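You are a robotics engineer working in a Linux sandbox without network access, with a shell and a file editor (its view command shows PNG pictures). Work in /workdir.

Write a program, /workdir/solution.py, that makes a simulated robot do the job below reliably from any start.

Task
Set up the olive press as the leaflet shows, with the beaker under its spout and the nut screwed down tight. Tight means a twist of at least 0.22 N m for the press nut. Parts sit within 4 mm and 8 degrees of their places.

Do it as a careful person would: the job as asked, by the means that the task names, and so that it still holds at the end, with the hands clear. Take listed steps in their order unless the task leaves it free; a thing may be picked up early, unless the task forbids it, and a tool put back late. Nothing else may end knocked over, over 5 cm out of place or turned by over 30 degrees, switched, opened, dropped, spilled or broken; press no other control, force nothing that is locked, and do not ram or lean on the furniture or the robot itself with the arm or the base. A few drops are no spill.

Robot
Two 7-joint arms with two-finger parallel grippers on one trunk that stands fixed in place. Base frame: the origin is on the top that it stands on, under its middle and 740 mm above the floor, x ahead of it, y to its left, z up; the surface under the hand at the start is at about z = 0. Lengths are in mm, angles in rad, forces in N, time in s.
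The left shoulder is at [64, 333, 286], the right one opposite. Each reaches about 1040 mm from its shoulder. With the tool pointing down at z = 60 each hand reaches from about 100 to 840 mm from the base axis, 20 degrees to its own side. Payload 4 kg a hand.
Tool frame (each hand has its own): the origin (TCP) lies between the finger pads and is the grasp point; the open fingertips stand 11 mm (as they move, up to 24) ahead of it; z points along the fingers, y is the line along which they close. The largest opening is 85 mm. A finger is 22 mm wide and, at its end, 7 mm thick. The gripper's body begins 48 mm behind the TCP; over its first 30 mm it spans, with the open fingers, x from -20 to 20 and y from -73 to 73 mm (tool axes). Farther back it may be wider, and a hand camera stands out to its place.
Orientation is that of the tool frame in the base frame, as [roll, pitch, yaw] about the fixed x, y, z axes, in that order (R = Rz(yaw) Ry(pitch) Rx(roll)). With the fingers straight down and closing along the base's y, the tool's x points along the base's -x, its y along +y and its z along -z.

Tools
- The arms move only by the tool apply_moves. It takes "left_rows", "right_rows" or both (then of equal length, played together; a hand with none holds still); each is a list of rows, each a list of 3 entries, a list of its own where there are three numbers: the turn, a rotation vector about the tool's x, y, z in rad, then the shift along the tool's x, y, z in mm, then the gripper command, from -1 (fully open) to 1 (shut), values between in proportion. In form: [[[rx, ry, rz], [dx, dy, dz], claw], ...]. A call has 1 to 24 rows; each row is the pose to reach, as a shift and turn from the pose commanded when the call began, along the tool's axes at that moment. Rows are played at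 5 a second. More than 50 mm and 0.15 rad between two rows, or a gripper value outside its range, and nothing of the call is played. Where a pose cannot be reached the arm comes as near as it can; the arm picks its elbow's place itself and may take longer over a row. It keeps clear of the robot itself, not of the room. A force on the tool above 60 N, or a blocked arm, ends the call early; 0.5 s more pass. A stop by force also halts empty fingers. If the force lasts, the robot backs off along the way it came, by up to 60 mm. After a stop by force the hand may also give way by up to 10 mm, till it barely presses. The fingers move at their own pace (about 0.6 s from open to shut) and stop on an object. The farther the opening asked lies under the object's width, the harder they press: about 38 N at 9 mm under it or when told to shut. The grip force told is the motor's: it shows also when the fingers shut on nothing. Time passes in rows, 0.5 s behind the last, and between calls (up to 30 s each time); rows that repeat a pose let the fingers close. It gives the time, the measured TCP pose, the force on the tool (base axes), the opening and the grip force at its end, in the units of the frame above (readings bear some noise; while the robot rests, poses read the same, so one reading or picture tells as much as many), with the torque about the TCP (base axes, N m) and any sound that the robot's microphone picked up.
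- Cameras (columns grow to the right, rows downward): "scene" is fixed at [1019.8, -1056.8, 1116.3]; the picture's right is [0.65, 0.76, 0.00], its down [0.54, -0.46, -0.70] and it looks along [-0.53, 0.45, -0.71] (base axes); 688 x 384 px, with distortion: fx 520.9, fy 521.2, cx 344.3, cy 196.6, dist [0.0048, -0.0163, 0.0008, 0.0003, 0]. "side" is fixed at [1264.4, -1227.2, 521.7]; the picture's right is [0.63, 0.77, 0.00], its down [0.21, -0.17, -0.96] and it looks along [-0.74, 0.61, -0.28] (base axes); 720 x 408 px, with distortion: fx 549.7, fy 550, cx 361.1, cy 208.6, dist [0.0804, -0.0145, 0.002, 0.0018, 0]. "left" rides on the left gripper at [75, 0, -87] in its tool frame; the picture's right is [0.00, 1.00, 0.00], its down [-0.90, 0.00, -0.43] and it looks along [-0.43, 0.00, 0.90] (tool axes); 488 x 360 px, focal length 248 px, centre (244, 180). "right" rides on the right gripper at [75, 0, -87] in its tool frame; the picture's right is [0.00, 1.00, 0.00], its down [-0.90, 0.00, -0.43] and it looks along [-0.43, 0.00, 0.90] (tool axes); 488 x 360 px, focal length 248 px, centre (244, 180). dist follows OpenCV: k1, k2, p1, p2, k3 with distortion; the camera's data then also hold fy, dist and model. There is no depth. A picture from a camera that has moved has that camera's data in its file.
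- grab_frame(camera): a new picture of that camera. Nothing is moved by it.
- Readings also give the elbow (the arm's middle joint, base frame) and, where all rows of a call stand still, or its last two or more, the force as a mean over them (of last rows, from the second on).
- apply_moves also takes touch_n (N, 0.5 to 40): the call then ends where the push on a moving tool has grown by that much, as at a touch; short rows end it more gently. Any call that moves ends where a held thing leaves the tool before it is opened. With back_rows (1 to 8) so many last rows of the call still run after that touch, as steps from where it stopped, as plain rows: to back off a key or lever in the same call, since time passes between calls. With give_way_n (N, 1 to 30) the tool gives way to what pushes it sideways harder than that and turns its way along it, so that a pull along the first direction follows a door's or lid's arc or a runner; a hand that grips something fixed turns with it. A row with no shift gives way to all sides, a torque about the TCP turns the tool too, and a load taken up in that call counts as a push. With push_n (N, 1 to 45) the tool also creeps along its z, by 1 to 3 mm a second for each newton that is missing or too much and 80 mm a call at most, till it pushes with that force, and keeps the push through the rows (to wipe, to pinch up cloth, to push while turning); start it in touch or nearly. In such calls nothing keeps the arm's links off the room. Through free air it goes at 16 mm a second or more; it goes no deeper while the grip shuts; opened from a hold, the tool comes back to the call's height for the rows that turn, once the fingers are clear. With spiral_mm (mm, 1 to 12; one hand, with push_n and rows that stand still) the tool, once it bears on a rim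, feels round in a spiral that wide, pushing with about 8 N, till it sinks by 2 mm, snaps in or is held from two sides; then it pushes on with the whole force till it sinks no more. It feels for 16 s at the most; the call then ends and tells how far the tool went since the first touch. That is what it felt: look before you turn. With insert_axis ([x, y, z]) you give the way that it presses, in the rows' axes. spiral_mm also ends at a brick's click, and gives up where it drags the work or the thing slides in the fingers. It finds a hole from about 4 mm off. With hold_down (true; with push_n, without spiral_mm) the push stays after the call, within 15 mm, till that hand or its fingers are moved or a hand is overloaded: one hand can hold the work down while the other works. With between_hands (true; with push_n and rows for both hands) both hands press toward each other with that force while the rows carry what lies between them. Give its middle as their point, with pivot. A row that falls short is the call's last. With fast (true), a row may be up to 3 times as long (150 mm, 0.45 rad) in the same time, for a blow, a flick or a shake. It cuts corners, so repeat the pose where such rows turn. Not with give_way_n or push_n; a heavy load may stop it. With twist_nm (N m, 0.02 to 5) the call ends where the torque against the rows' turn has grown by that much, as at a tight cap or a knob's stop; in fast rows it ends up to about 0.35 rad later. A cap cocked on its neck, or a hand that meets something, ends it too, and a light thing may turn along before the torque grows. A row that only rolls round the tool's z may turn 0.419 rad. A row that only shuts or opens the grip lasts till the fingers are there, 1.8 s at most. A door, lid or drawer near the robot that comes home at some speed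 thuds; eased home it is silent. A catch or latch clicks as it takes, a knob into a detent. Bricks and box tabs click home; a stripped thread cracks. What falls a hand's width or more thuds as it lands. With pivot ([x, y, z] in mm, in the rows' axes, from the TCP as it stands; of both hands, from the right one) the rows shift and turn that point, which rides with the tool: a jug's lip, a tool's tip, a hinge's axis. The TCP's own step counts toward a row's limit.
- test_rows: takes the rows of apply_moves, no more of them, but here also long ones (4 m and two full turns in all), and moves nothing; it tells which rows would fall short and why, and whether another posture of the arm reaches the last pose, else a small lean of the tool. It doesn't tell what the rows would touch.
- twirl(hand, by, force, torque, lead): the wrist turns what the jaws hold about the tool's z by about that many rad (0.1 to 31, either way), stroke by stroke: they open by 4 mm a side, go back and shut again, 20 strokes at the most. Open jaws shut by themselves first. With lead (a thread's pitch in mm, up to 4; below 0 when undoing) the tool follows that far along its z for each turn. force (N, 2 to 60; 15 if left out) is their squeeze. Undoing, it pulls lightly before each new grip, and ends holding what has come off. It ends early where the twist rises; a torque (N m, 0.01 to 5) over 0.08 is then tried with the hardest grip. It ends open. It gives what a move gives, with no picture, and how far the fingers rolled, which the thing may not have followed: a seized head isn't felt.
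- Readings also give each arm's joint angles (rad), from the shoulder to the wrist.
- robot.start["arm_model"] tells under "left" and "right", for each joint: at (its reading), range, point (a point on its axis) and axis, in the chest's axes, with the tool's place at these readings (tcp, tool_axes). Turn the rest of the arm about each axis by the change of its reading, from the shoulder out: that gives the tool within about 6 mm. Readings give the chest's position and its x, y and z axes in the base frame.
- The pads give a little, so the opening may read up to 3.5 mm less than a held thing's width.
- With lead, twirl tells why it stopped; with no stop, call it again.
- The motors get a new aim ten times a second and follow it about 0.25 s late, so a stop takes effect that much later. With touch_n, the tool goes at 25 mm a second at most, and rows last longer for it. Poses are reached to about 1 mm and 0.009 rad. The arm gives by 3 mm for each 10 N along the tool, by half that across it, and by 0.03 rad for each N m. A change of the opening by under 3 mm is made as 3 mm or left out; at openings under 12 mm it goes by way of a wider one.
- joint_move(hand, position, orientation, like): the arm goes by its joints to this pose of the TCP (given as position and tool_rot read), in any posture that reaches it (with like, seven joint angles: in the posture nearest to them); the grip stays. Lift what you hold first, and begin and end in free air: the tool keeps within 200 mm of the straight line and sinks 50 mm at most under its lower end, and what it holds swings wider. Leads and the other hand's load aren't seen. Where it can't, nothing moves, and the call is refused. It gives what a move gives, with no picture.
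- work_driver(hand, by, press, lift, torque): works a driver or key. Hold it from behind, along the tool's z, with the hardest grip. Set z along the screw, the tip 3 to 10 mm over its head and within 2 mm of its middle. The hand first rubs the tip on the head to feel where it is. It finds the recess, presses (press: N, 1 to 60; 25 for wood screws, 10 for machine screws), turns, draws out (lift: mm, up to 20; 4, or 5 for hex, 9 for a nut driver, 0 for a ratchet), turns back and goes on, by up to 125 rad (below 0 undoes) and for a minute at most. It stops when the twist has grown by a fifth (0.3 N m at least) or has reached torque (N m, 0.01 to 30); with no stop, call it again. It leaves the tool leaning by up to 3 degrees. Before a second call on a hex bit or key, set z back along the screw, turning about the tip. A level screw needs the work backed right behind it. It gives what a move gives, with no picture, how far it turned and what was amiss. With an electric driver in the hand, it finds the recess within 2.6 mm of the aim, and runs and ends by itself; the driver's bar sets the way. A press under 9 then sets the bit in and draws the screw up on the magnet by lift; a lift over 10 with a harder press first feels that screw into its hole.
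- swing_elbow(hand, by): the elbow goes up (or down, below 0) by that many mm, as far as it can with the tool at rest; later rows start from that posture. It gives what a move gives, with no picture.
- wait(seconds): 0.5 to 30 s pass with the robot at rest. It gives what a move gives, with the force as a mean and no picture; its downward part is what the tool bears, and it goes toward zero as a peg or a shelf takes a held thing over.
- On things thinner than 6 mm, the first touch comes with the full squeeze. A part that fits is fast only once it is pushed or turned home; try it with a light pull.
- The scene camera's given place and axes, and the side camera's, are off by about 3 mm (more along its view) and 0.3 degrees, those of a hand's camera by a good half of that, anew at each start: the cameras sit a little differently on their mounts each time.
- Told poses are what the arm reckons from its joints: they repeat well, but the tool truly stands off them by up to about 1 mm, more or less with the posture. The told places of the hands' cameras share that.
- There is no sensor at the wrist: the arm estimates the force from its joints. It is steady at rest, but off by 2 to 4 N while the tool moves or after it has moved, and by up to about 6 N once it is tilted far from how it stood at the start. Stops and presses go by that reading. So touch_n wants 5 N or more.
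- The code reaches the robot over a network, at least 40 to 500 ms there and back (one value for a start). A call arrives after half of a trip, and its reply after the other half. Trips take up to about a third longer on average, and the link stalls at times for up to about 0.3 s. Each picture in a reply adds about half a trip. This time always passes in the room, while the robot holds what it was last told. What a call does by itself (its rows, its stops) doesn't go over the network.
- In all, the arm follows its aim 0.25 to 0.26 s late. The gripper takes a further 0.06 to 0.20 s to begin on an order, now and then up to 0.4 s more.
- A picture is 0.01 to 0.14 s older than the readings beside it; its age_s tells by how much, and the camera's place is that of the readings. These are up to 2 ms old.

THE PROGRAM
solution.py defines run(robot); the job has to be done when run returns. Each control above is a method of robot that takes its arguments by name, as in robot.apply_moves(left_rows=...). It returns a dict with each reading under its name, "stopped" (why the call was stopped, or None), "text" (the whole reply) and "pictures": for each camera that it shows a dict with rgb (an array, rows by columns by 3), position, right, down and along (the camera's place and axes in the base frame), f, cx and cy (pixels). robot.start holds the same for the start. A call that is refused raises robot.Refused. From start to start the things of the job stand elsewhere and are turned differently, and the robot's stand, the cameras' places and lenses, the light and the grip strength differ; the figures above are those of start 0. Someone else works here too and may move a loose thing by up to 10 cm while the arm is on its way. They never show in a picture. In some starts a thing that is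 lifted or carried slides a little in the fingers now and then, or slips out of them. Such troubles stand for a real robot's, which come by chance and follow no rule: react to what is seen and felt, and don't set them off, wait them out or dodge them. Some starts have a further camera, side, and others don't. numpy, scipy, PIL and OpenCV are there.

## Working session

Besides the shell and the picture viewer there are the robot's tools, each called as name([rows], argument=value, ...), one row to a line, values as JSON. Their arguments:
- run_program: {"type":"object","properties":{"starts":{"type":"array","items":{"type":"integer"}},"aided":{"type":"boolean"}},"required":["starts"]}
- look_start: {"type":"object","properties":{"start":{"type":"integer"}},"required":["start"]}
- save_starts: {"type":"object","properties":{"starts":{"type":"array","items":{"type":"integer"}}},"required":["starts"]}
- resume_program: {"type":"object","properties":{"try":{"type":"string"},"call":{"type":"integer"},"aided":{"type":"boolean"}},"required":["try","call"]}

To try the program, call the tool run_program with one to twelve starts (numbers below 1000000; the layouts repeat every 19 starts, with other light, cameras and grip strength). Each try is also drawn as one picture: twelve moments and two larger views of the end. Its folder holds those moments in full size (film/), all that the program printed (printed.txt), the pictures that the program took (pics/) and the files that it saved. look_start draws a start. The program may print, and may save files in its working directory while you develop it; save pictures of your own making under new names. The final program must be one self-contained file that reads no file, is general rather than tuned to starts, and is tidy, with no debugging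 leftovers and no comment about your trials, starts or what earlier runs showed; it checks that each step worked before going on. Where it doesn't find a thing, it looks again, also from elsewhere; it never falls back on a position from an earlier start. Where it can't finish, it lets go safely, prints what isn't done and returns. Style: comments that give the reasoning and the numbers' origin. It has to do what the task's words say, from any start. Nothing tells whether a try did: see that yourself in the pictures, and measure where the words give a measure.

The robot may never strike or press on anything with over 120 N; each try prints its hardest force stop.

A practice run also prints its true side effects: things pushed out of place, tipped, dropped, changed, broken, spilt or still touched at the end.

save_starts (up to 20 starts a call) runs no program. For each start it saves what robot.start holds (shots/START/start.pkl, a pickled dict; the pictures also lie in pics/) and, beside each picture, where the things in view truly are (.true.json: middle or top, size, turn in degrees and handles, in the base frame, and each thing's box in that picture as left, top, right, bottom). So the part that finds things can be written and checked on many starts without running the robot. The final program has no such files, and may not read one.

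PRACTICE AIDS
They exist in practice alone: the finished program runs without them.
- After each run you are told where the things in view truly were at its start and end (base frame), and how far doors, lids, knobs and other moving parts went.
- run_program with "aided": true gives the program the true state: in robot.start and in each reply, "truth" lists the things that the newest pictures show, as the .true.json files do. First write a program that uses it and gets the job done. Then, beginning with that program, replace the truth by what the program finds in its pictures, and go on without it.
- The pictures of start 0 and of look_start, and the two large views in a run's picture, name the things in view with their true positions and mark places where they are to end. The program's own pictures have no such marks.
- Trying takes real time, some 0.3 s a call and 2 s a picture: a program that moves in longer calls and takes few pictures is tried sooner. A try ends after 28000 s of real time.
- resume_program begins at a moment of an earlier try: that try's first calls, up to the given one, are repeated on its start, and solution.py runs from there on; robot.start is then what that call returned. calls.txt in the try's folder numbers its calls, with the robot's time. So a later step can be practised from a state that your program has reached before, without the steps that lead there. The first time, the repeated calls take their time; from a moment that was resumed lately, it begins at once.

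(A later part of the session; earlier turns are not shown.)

View /workdir/v/s108.png

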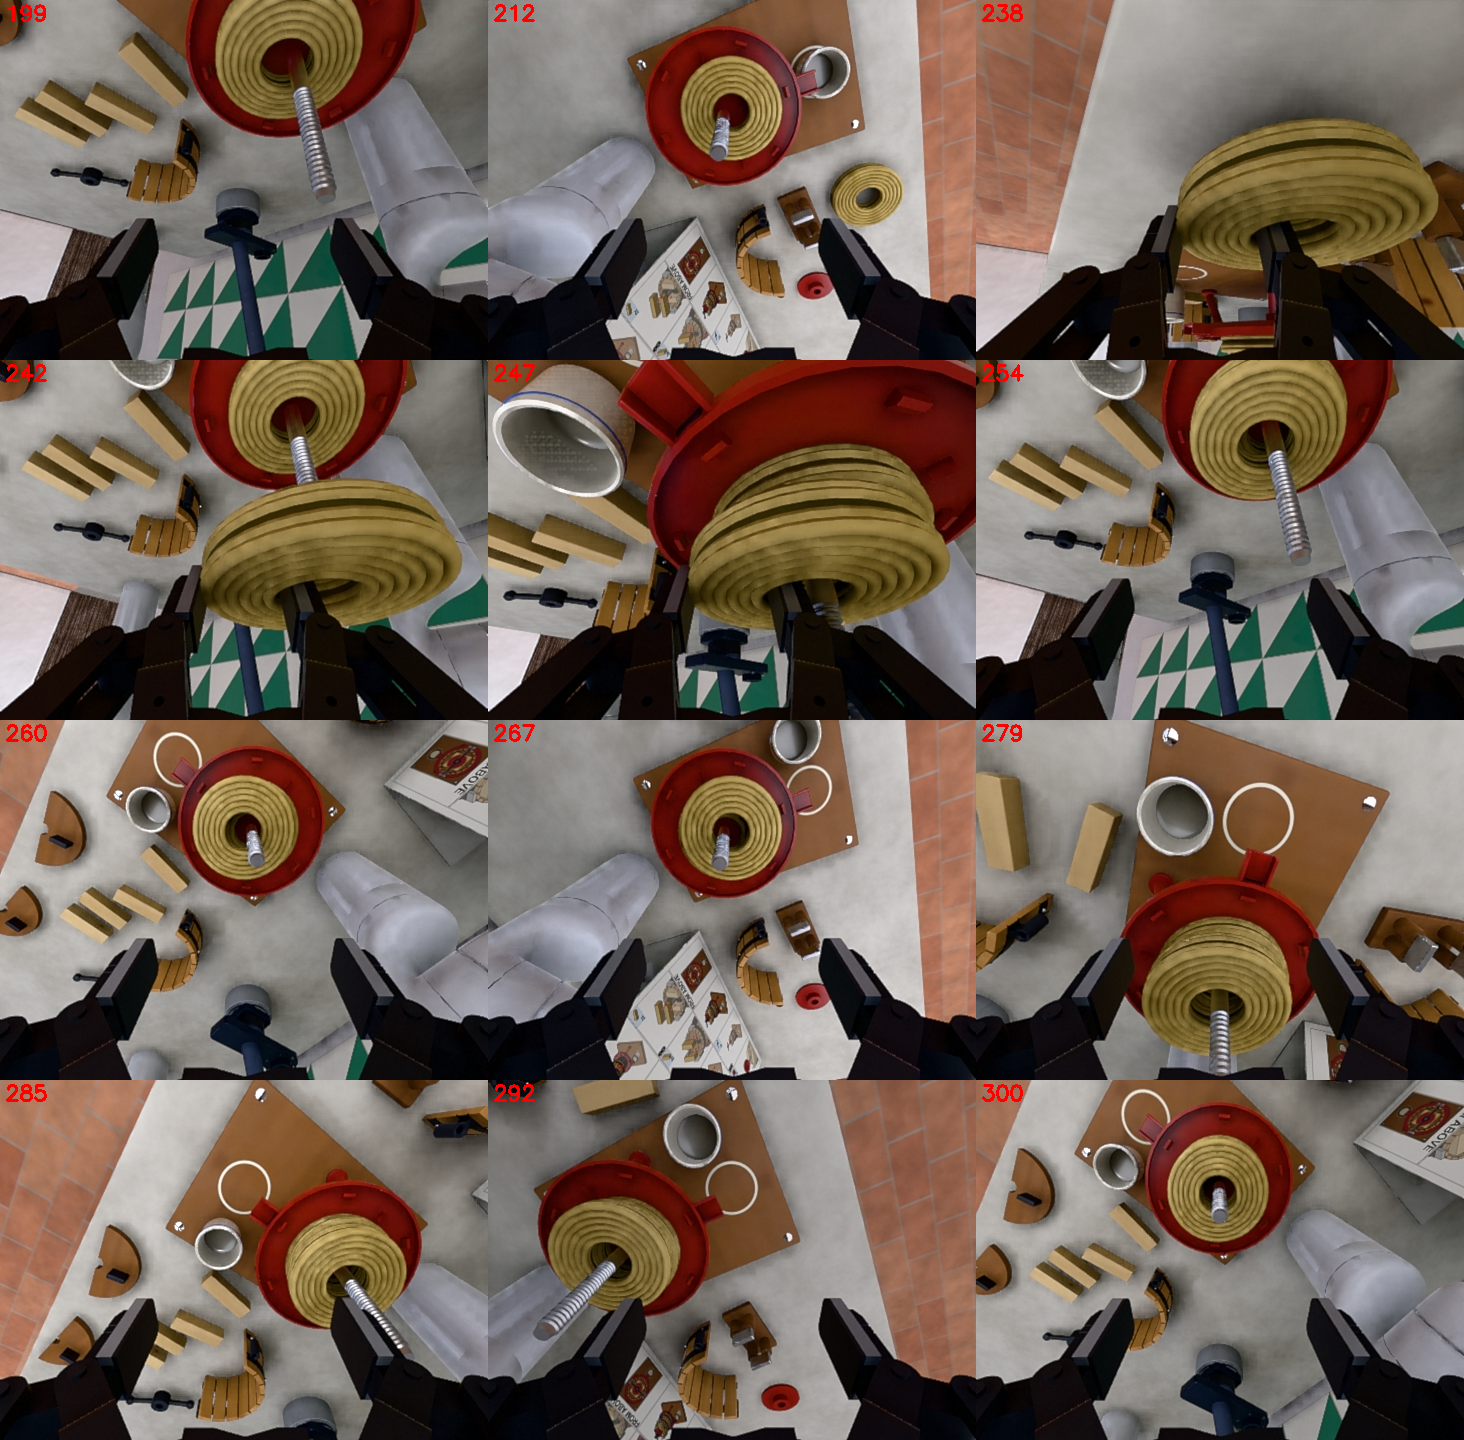

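run_program(starts=[110,111,112,113,114,115])

```text
start 110: the program ran to its end; ended at 1568 s after 1018 calls; force stops 0; side effects: none; picture: runs/042_start110/film.png
truly, at the start (base frame, mm): oil beaker middle [207.0, -715.0, 23.0], turned 86.0 degrees; filled press mat middle [407.0, -479.0, 12.0], turned 89.0 degrees; filled press mat middle [426.0, -648.0, 12.0], turned 103.0 degrees; basket half middle [173.0, -522.0, 40.0], turned 71.0 degrees; basket staple middle [285.0, -550.0, 37.0], turned 90.0 degrees; half plate middle [446.0, -116.0, 16.0], turned 86.0 degrees; basket half middle [162.0, -79.0, 40.0], turned 60.0 degrees; basket staple middle [285.0, -494.0, 37.0], turned 90.0 degrees; half plate middle [420.0, 58.0, 16.0], turned 101.0 degrees; press block middle [301.0, -152.0, 12.0], turned 79.0 degrees; press block middle [318.0, -80.0, 12.0], turned 99.0 degrees; press block middle [299.0, -20.0, 12.0], turned 90.0 degrees; press block middle [294.0, 84.0, 12.0], turned 91.0 degrees; thrust disc middle [301.0, -645.0, 9.0], turned 89.0 degrees; press nut middle [168.0, 134.0, 11.0], turned 150.0 degrees; leaflet middle [-62.0, -629.0, 133.0], turned 78.0 degrees
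truly, at the end (base frame, mm): oil beaker middle [375.0, -300.0, 39.0], turned -123.0 degrees; filled press mat middle [246.0, -299.0, 87.0], turned 103.0 degrees; filled press mat middle [246.0, -301.0, 110.0], turned 153.0 degrees; basket half middle [282.0, -300.0, 115.0], turned -90.0 degrees; basket staple middle [243.0, -218.0, 140.0], turned -86.0 degrees; half plate middle [214.0, -300.0, 137.0], turned 90.0 degrees; basket half middle [207.0, -302.0, 115.0], turned 90.0 degrees; basket staple middle [245.0, -383.0, 140.0], turned 95.0 degrees; half plate middle [276.0, -299.0, 137.0], turned -90.0 degrees; press block middle [276.0, -299.0, 169.0], turned -179.0 degrees; press block middle [214.0, -300.0, 169.0], turned -179.0 degrees; press block middle [247.0, -331.0, 145.0], turned 90.0 degrees; press block middle [246.0, -269.0, 145.0], turned 90.0 degrees; thrust disc middle [246.0, -300.0, 190.0], turned -153.0 degrees; press nut middle [245.0, -300.0, 210.0], turned -19.0 degrees; staple rest middle [285.0, -522.0, 20.0], turned 90.0 degrees
Setback: the beaker or something near it has been moved.
Setback: the right arm did not arrive (stopped in row 9 (right hand): the held thing left the tool; the commanded pose is now the measured one).
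Setback: the half plate has slid too far for the hand to get in with it.
Setback: the right arm did not arrive (stopped in row 7 (right hand): the held thing left the tool; the commanded pose is now the measured one).
The press is set up and its nut is tight.

start 111: the program ran to its end; ended at 1264 s after 770 calls; force stops 0; side effects: none; picture: runs/042_start111/film.png
truly, at the start (base frame, mm): oil beaker middle [176.0, -724.0, 23.0], turned 92.0 degrees; filled press mat middle [425.0, -510.0, 12.0], turned 105.0 degrees; filled press mat middle [422.0, -683.0, 12.0], turned 117.0 degrees; basket half middle [200.0, -539.0, 40.0], turned 73.0 degrees; basket staple middle [310.0, -504.0, 37.0], turned 96.0 degrees; half plate middle [423.0, -105.0, 16.0], turned 93.0 degrees; basket half middle [134.0, -74.0, 40.0], turned 69.0 degrees; basket staple middle [304.0, -448.0, 37.0], turned 96.0 degrees; half plate middle [434.0, 43.0, 16.0], turned 100.0 degrees; press block middle [299.0, -144.0, 12.0], turned 106.0 degrees; press block middle [308.0, -91.0, 12.0], turned 91.0 degrees; press block middle [292.0, -10.0, 12.0], turned 86.0 degrees; press block middle [320.0, 38.0, 12.0], turned 97.0 degrees; thrust disc middle [282.0, -696.0, 9.0], turned 94.0 degrees; press nut middle [274.0, 106.0, 11.0], turned 171.0 degrees; staple rest middle [307.0, -476.0, 20.0], turned 96.0 degrees
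truly, at the end (base frame, mm): oil beaker middle [374.0, -300.0, 39.0], turned 17.0 degrees; filled press mat middle [246.0, -300.0, 110.0], turned 121.0 degrees; filled press mat middle [246.0, -299.0, 87.0], turned 72.0 degrees; basket half middle [282.0, -300.0, 115.0], turned -90.0 degrees; basket staple middle [244.0, -217.0, 140.0], turned -89.0 degrees; half plate middle [213.0, -300.0, 137.0], turned 90.0 degrees; basket half middle [207.0, -300.0, 115.0], turned 90.0 degrees; basket staple middle [244.0, -383.0, 140.0], turned 89.0 degrees; half plate middle [276.0, -300.0, 137.0], turned -90.0 degrees; press block middle [276.0, -299.0, 169.0], turned -180.0 degrees; press block middle [214.0, -299.0, 169.0], turned 0.0 degrees; press block middle [248.0, -331.0, 145.0], turned 90.0 degrees; press block middle [246.0, -269.0, 145.0], turned 90.0 degrees; thrust disc middle [245.0, -300.0, 190.0], turned 23.0 degrees; press nut middle [245.0, -300.0, 210.0], turned -31.0 degrees
The press is set up and its nut is tight.

start 112: the program ran to its end; ended at 1812 s after 1192 calls; force stops 0; side effects: none; picture: runs/042_start112/film.png
truly, at the start (base frame, mm): oil beaker middle [179.0, -700.0, 23.0], turned 81.0 degrees; filled press mat middle [437.0, -497.0, 12.0], turned 99.0 degrees; filled press mat middle [413.0, -710.0, 12.0], turned 110.0 degrees; basket half middle [190.0, -525.0, 40.0], turned 91.0 degrees; basket staple middle [303.0, -570.0, 37.0], turned 82.0 degrees; half plate middle [455.0, -95.0, 16.0], turned 73.0 degrees; basket half middle [143.0, -48.0, 40.0], turned 63.0 degrees; basket staple middle [311.0, -515.0, 37.0], turned 82.0 degrees; half plate middle [438.0, 71.0, 16.0], turned 85.0 degrees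; press block middle [351.0, -142.0, 12.0], turned 93.0 degrees; press block middle [275.0, -75.0, 12.0], turned 86.0 degrees; press block middle [287.0, -9.0, 12.0], turned 88.0 degrees; press block middle [325.0, 38.0, 12.0], turned 84.0 degrees; thrust disc middle [276.0, -724.0, 9.0], turned 79.0 degrees; press nut middle [147.0, 126.0, 11.0], turned 159.0 degrees; staple rest middle [307.0, -542.0, 20.0], turned 82.0 degrees
truly, at the end (base frame, mm): oil beaker middle [374.0, -299.0, 39.0], turned 81.0 degrees; filled press mat middle [246.0, -300.0, 110.0], turned 105.0 degrees; filled press mat middle [245.0, -299.0, 87.0], turned 4.0 degrees; basket half middle [282.0, -299.0, 115.0], turned -90.0 degrees; basket staple middle [244.0, -217.0, 140.0], turned -89.0 degrees; half plate middle [214.0, -300.0, 137.0], turned 90.0 degrees; basket half middle [207.0, -300.0, 115.0], turned 91.0 degrees; basket staple middle [245.0, -382.0, 140.0], turned 92.0 degrees; half plate middle [275.0, -300.0, 137.0], turned -90.0 degrees; press block middle [246.0, -269.0, 145.0], turned 91.0 degrees; press block middle [246.0, -331.0, 145.0], turned 91.0 degrees; press block middle [275.0, -299.0, 169.0], turned -180.0 degrees; press block middle [214.0, -300.0, 169.0], turned -179.0 degrees; thrust disc middle [245.0, -300.0, 190.0], turned 76.0 degrees; press nut middle [245.0, -300.0, 210.0], turned -18.0 degrees; staple rest middle [307.0, -542.0, 20.0], turned 82.0 degrees
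Setback: the right arm did not arrive (stopped in row 18 (right hand): the force on the tool changed by as much as was asked; the commanded pose now lies on the row's line, as far along as the tool got).
Setback: the mat has slid too far for the hand to get in with it.
Setback: the mat has slid too far for the hand to get in with it.
Setback: the right arm did not arrive (stopped in row 4 (right hand): the held thing left the tool; the commanded pose is now the measured one).
Setback: the right arm did not arrive (stopped in row 7 (right hand): the held thing left the tool; the commanded pose is now the measured one).
Setback: the mat has slid too far for the hand to get in with it.
Setback: the mat has slid too far for the hand to get in with it.
Setback: the right arm did not arrive (stopped in row 7 (right hand): the held thing left the tool; the commanded pose is now the measured one).
The press is set up and its nut is tight.

start 113: the program ran to its end; ended at 1585 s after 936 calls; force stops 0; side effects: none; picture: runs/042_start113/film.png
truly, at the start (base frame, mm): oil beaker middle [194.0, -757.0, 23.0], turned 65.0 degrees; filled press mat middle [443.0, -569.0, 12.0], turned 93.0 degrees; filled press mat middle [440.0, -715.0, 12.0], turned 94.0 degrees; basket half middle [201.0, -591.0, 40.0], turned 78.0 degrees; basket staple middle [314.0, -593.0, 37.0], turned 92.0 degrees; half plate middle [431.0, -133.0, 16.0], turned 88.0 degrees; basket half middle [118.0, -127.0, 40.0], turned 109.0 degrees; basket staple middle [312.0, -537.0, 37.0], turned 92.0 degrees; half plate middle [443.0, 24.0, 16.0], turned 89.0 degrees; press block middle [339.0, -178.0, 12.0], turned 100.0 degrees; press block middle [268.0, -118.0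, 12.0], turned 95.0 degrees; press block middle [309.0, -67.0, 12.0], turned 91.0 degrees; press block middle [312.0, 13.0, 12.0], turned 76.0 degrees; thrust disc middle [291.0, -771.0, 9.0], turned 87.0 degrees; press nut middle [166.0, 42.0, 11.0], turned -171.0 degrees; staple rest middle [313.0, -565.0, 20.0], turned 92.0 degrees
truly, at the end (base frame, mm): oil beaker middle [375.0, -351.0, 39.0], turned -175.0 degrees; filled press mat middle [247.0, -350.0, 110.0], turned 48.0 degrees; filled press mat middle [245.0, -349.0, 87.0], turned 35.0 degrees; basket half middle [208.0, -350.0, 115.0], turned 90.0 degrees; basket staple middle [245.0, -267.0, 140.0], turned -87.0 degrees; half plate middle [276.0, -350.0, 137.0], turned -89.0 degrees; basket half middle [282.0, -350.0, 115.0], turned -91.0 degrees; basket staple middle [245.0, -433.0, 140.0], turned 92.0 degrees; half plate middle [214.0, -350.0, 137.0], turned 90.0 degrees; press block middle [246.0, -381.0, 145.0], turned 90.0 degrees; press block middle [214.0, -350.0, 169.0], turned 0.0 degrees; press block middle [275.0, -350.0, 169.0], turned 180.0 degrees; press block middle [246.0, -319.0, 145.0], turned 90.0 degrees; thrust disc middle [245.0, -350.0, 190.0], turned 87.0 degrees; press nut middle [245.0, -350.0, 210.0], turned 136.0 degrees; staple rest middle [313.0, -565.0, 20.0], turned 92.0 degrees
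Setback: the basket half or something near it has been moved.
Setback: the right arm did not arrive (stopped in row 5 (right hand): the held thing left the tool; the commanded pose is now the measured one).
Setback: the right arm did not arrive (stopped in row 1 (right hand): the held thing left the tool; the commanded pose is now the measured one).
The press is set up and its nut is tight.

start 114: the program ran to its end; ended at 1245 s after 753 calls; force stops 0; side effects: none; picture: runs/042_start114/film.png
truly, at the start (base frame, mm): oil beaker middle [157.0, -734.0, 23.0], turned 96.0 degrees; filled press mat middle [412.0, -502.0, 12.0], turned 94.0 degrees; filled press mat middle [419.0, -711.0, 12.0], turned 91.0 degrees; basket half middle [174.0, -526.0, 40.0], turned 78.0 degrees; basket staple middle [299.0, -530.0, 37.0], turned 88.0 degrees; half plate middle [450.0, -103.0, 16.0], turned 102.0 degrees; basket half middle [139.0, -81.0, 40.0], turned 78.0 degrees; basket staple middle [301.0, -474.0, 37.0], turned 88.0 degrees; half plate middle [463.0, 68.0, 16.0], turned 90.0 degrees; press block middle [261.0, -149.0, 12.0], turned 90.0 degrees; press block middle [293.0, -98.0, 12.0], turned 101.0 degrees; press block middle [259.0, -23.0, 12.0], turned 72.0 degrees; press block middle [320.0, 36.0, 12.0], turned 90.0 degrees; thrust disc middle [283.0, -729.0, 9.0], turned 103.0 degrees; press nut middle [291.0, 111.0, 11.0], turned -150.0 degrees; staple rest middle [300.0, -502.0, 20.0], turned 88.0 degrees
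truly, at the end (base frame, mm): oil beaker middle [374.0, -300.0, 39.0], turned 97.0 degrees; filled press mat middle [247.0, -301.0, 110.0], turned 109.0 degrees; filled press mat middle [246.0, -300.0, 87.0], turned 46.0 degrees; basket half middle [282.0, -300.0, 115.0], turned -90.0 degrees; basket staple middle [245.0, -216.0, 140.0], turned -91.0 degrees; half plate middle [213.0, -300.0, 137.0], turned 90.0 degrees; basket half middle [207.0, -299.0, 115.0], turned 90.0 degrees; basket staple middle [245.0, -382.0, 140.0], turned 90.0 degrees; half plate middle [276.0, -300.0, 137.0], turned -90.0 degrees; press block middle [275.0, -300.0, 169.0], turned -180.0 degrees; press block middle [213.0, -300.0, 169.0], turned -179.0 degrees; press block middle [246.0, -269.0, 145.0], turned 90.0 degrees; press block middle [246.0, -331.0, 145.0], turned 90.0 degrees; thrust disc middle [245.0, -299.0, 190.0], turned 103.0 degrees; press nut middle [245.0, -300.0, 210.0], turned 162.0 degrees
The press is set up and its nut is tight.

start 115: the program ran to its end; ended at 1416 s after 875 calls; force stops 0; side effects: none; picture: runs/042_start115/film.png
truly, at the start (base frame, mm): oil beaker middle [183.0, -697.0, 23.0], turned 90.0 degrees; filled press mat middle [428.0, -511.0, 12.0], turned 106.0 degrees; filled press mat middle [439.0, -688.0, 12.0], turned 97.0 degrees; basket half middle [206.0, -525.0, 40.0], turned 91.0 degrees; basket staple middle [302.0, -522.0, 37.0], turned 105.0 degrees; half plate middle [466.0, -98.0, 16.0], turned 97.0 degrees; basket half middle [155.0, -71.0, 40.0], turned 93.0 degrees; basket staple middle [288.0, -467.0, 37.0], turned 105.0 degrees; half plate middle [445.0, 58.0, 16.0], turned 85.0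 degrees; press block middle [335.0, -157.0, 12.0], turned 80.0 degrees; press block middle [309.0, -80.0, 12.0], turned 86.0 degrees; press block middle [325.0, -18.0, 12.0], turned 93.0 degrees; press block middle [269.0, 41.0, 12.0], turned 111.0 degrees; thrust disc middle [279.0, -705.0, 9.0], turned 83.0 degrees; press nut middle [286.0, 148.0, 11.0], turned 172.0 degrees; staple rest middle [295.0, -495.0, 20.0], turned 105.0 degrees
truly, at the end (base frame, mm): oil beaker middle [374.0, -301.0, 39.0], turned -45.0 degrees; filled press mat middle [244.0, -299.0, 87.0], turned 121.0 degrees; filled press mat middle [246.0, -299.0, 110.0], turned 35.0 degrees; basket half middle [283.0, -300.0, 115.0], turned -90.0 degrees; basket staple middle [245.0, -216.0, 140.0], turned 87.0 degrees; half plate middle [214.0, -300.0, 137.0], turned 90.0 degrees; basket half middle [207.0, -299.0, 115.0], turned 90.0 degrees; basket staple middle [246.0, -383.0, 140.0], turned -92.0 degrees; half plate middle [276.0, -300.0, 137.0], turned -90.0 degrees; press block middle [277.0, -299.0, 169.0], turned 180.0 degrees; press block middle [246.0, -269.0, 145.0], turned 90.0 degrees; press block middle [247.0, -332.0, 145.0], turned 90.0 degrees; press block middle [214.0, -300.0, 169.0], turned -179.0 degrees; thrust disc middle [246.0, -301.0, 190.0], turned 53.0 degrees; press nut middle [245.0, -300.0, 210.0], turned -30.0 degrees
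Setback: the basket half or something near it has been moved.
Setback: the right arm did not arrive (stopped in row 7 (right hand): the held thing left the tool; the commanded pose is now the measured one).
Setback: the right arm did not arrive (stopped in row 7 (right hand): the held thing left the tool; the commanded pose is now the measured one).
The press is set up and its nut is tight.
```

View /workdir/runs/042_start112/film.png

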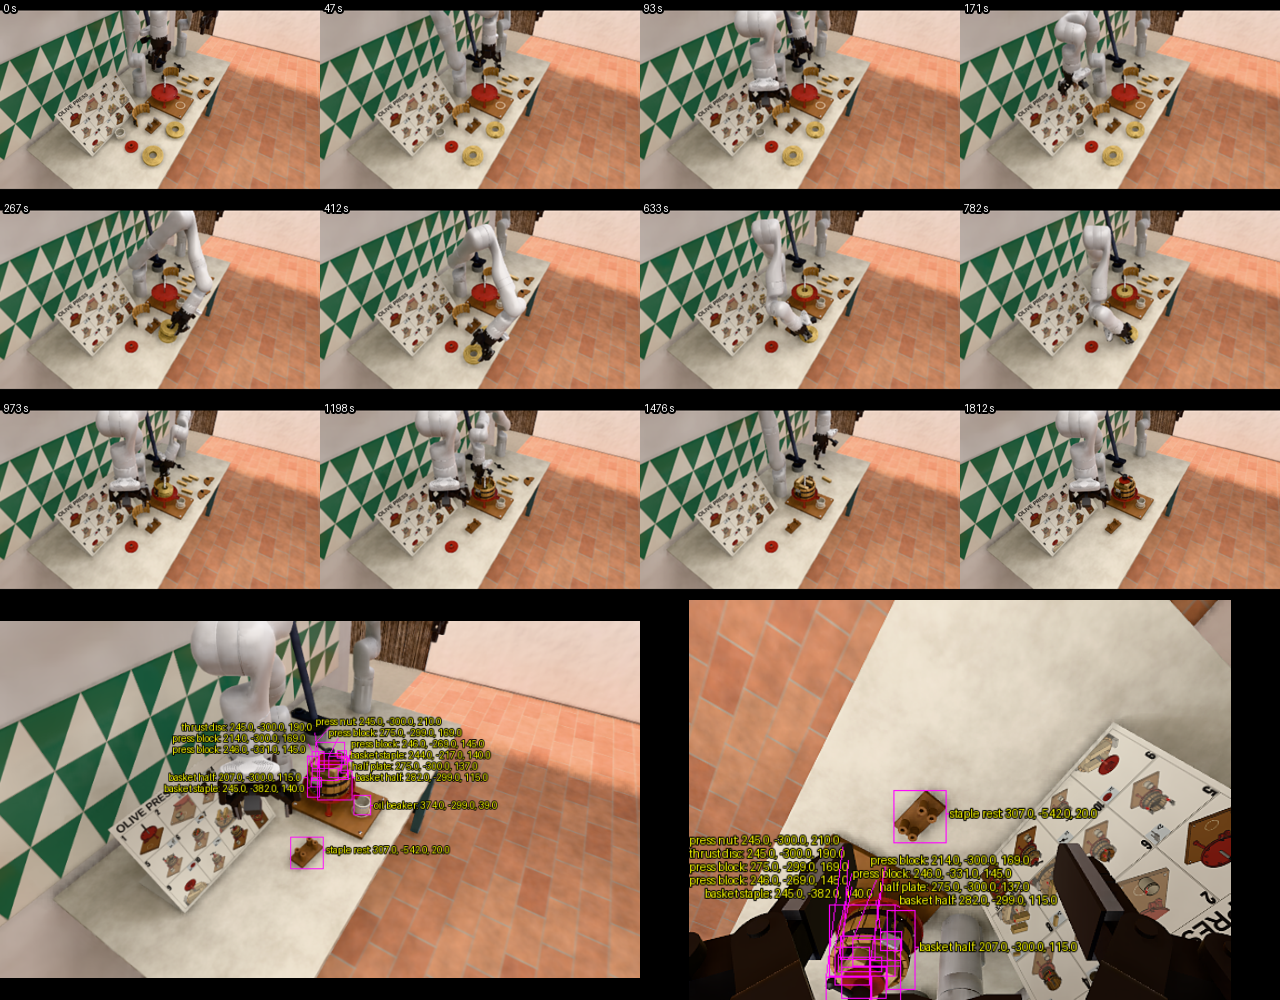

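```bash
cd /workdir; cmp solution.py runs/042_start115/solution.py && cmp solution.py runs/041_start104/solution.py && echo identical; grep -n -i -E "open\(|pickle|imwrite|imread|truth|debug|TODO|trial|earlier run|practice" solution.py; grep -n "print(" solution.py; cat runs/04[12]_start1*/printed.txt | cut -c1-100 | sed 's/row [0-9]*/row N/' | sort | uniq -c; for r in runs/04[12]_start1*; do echo $r $(grep -c "left the tool" $r/printed.txt) $(grep -c "slid too far" $r/printed.txt); done
```

```text
identical
1447:            print(f'Setback: the {thing.kind.name} is not where it was put.')
1749:            print(f'Setback: {setback}.')
1820:        print('The press is set up and its nut is tight.')
1825:        print(f'Stopped: {setback}. Not done: {", ".join(undone) or "the last look at the beaker"}.')
1829:        print(f'The arms are not parked: {setback}.')
      2 Setback: the basket half or something near it has been moved.
      1 Setback: the beaker is not where it was put.
      1 Setback: the beaker or something near it has been moved.
      1 Setback: the half plate has slid too far for the hand to get in with it.
      4 Setback: the mat has slid too far for the hand to get in with it.
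      1 Setback: the right arm did not arrive (stopped in row N (right hand): the force on the tool changed
      9 Setback: the right arm did not arrive (stopped in row N (right hand): the held thing left the tool; 
     12 The press is set up and its nut is tight.
runs/041_start104 0 0
runs/041_start105 0 0
runs/041_start106 0 0
runs/041_start107 0 0
runs/041_start108 0 0
runs/041_start109 0 0
runs/042_start110 2 1
runs/042_start111 0 0
runs/042_start112 3 4
runs/042_start113 2 0
runs/042_start114 0 0
runs/042_start115 2 0
```

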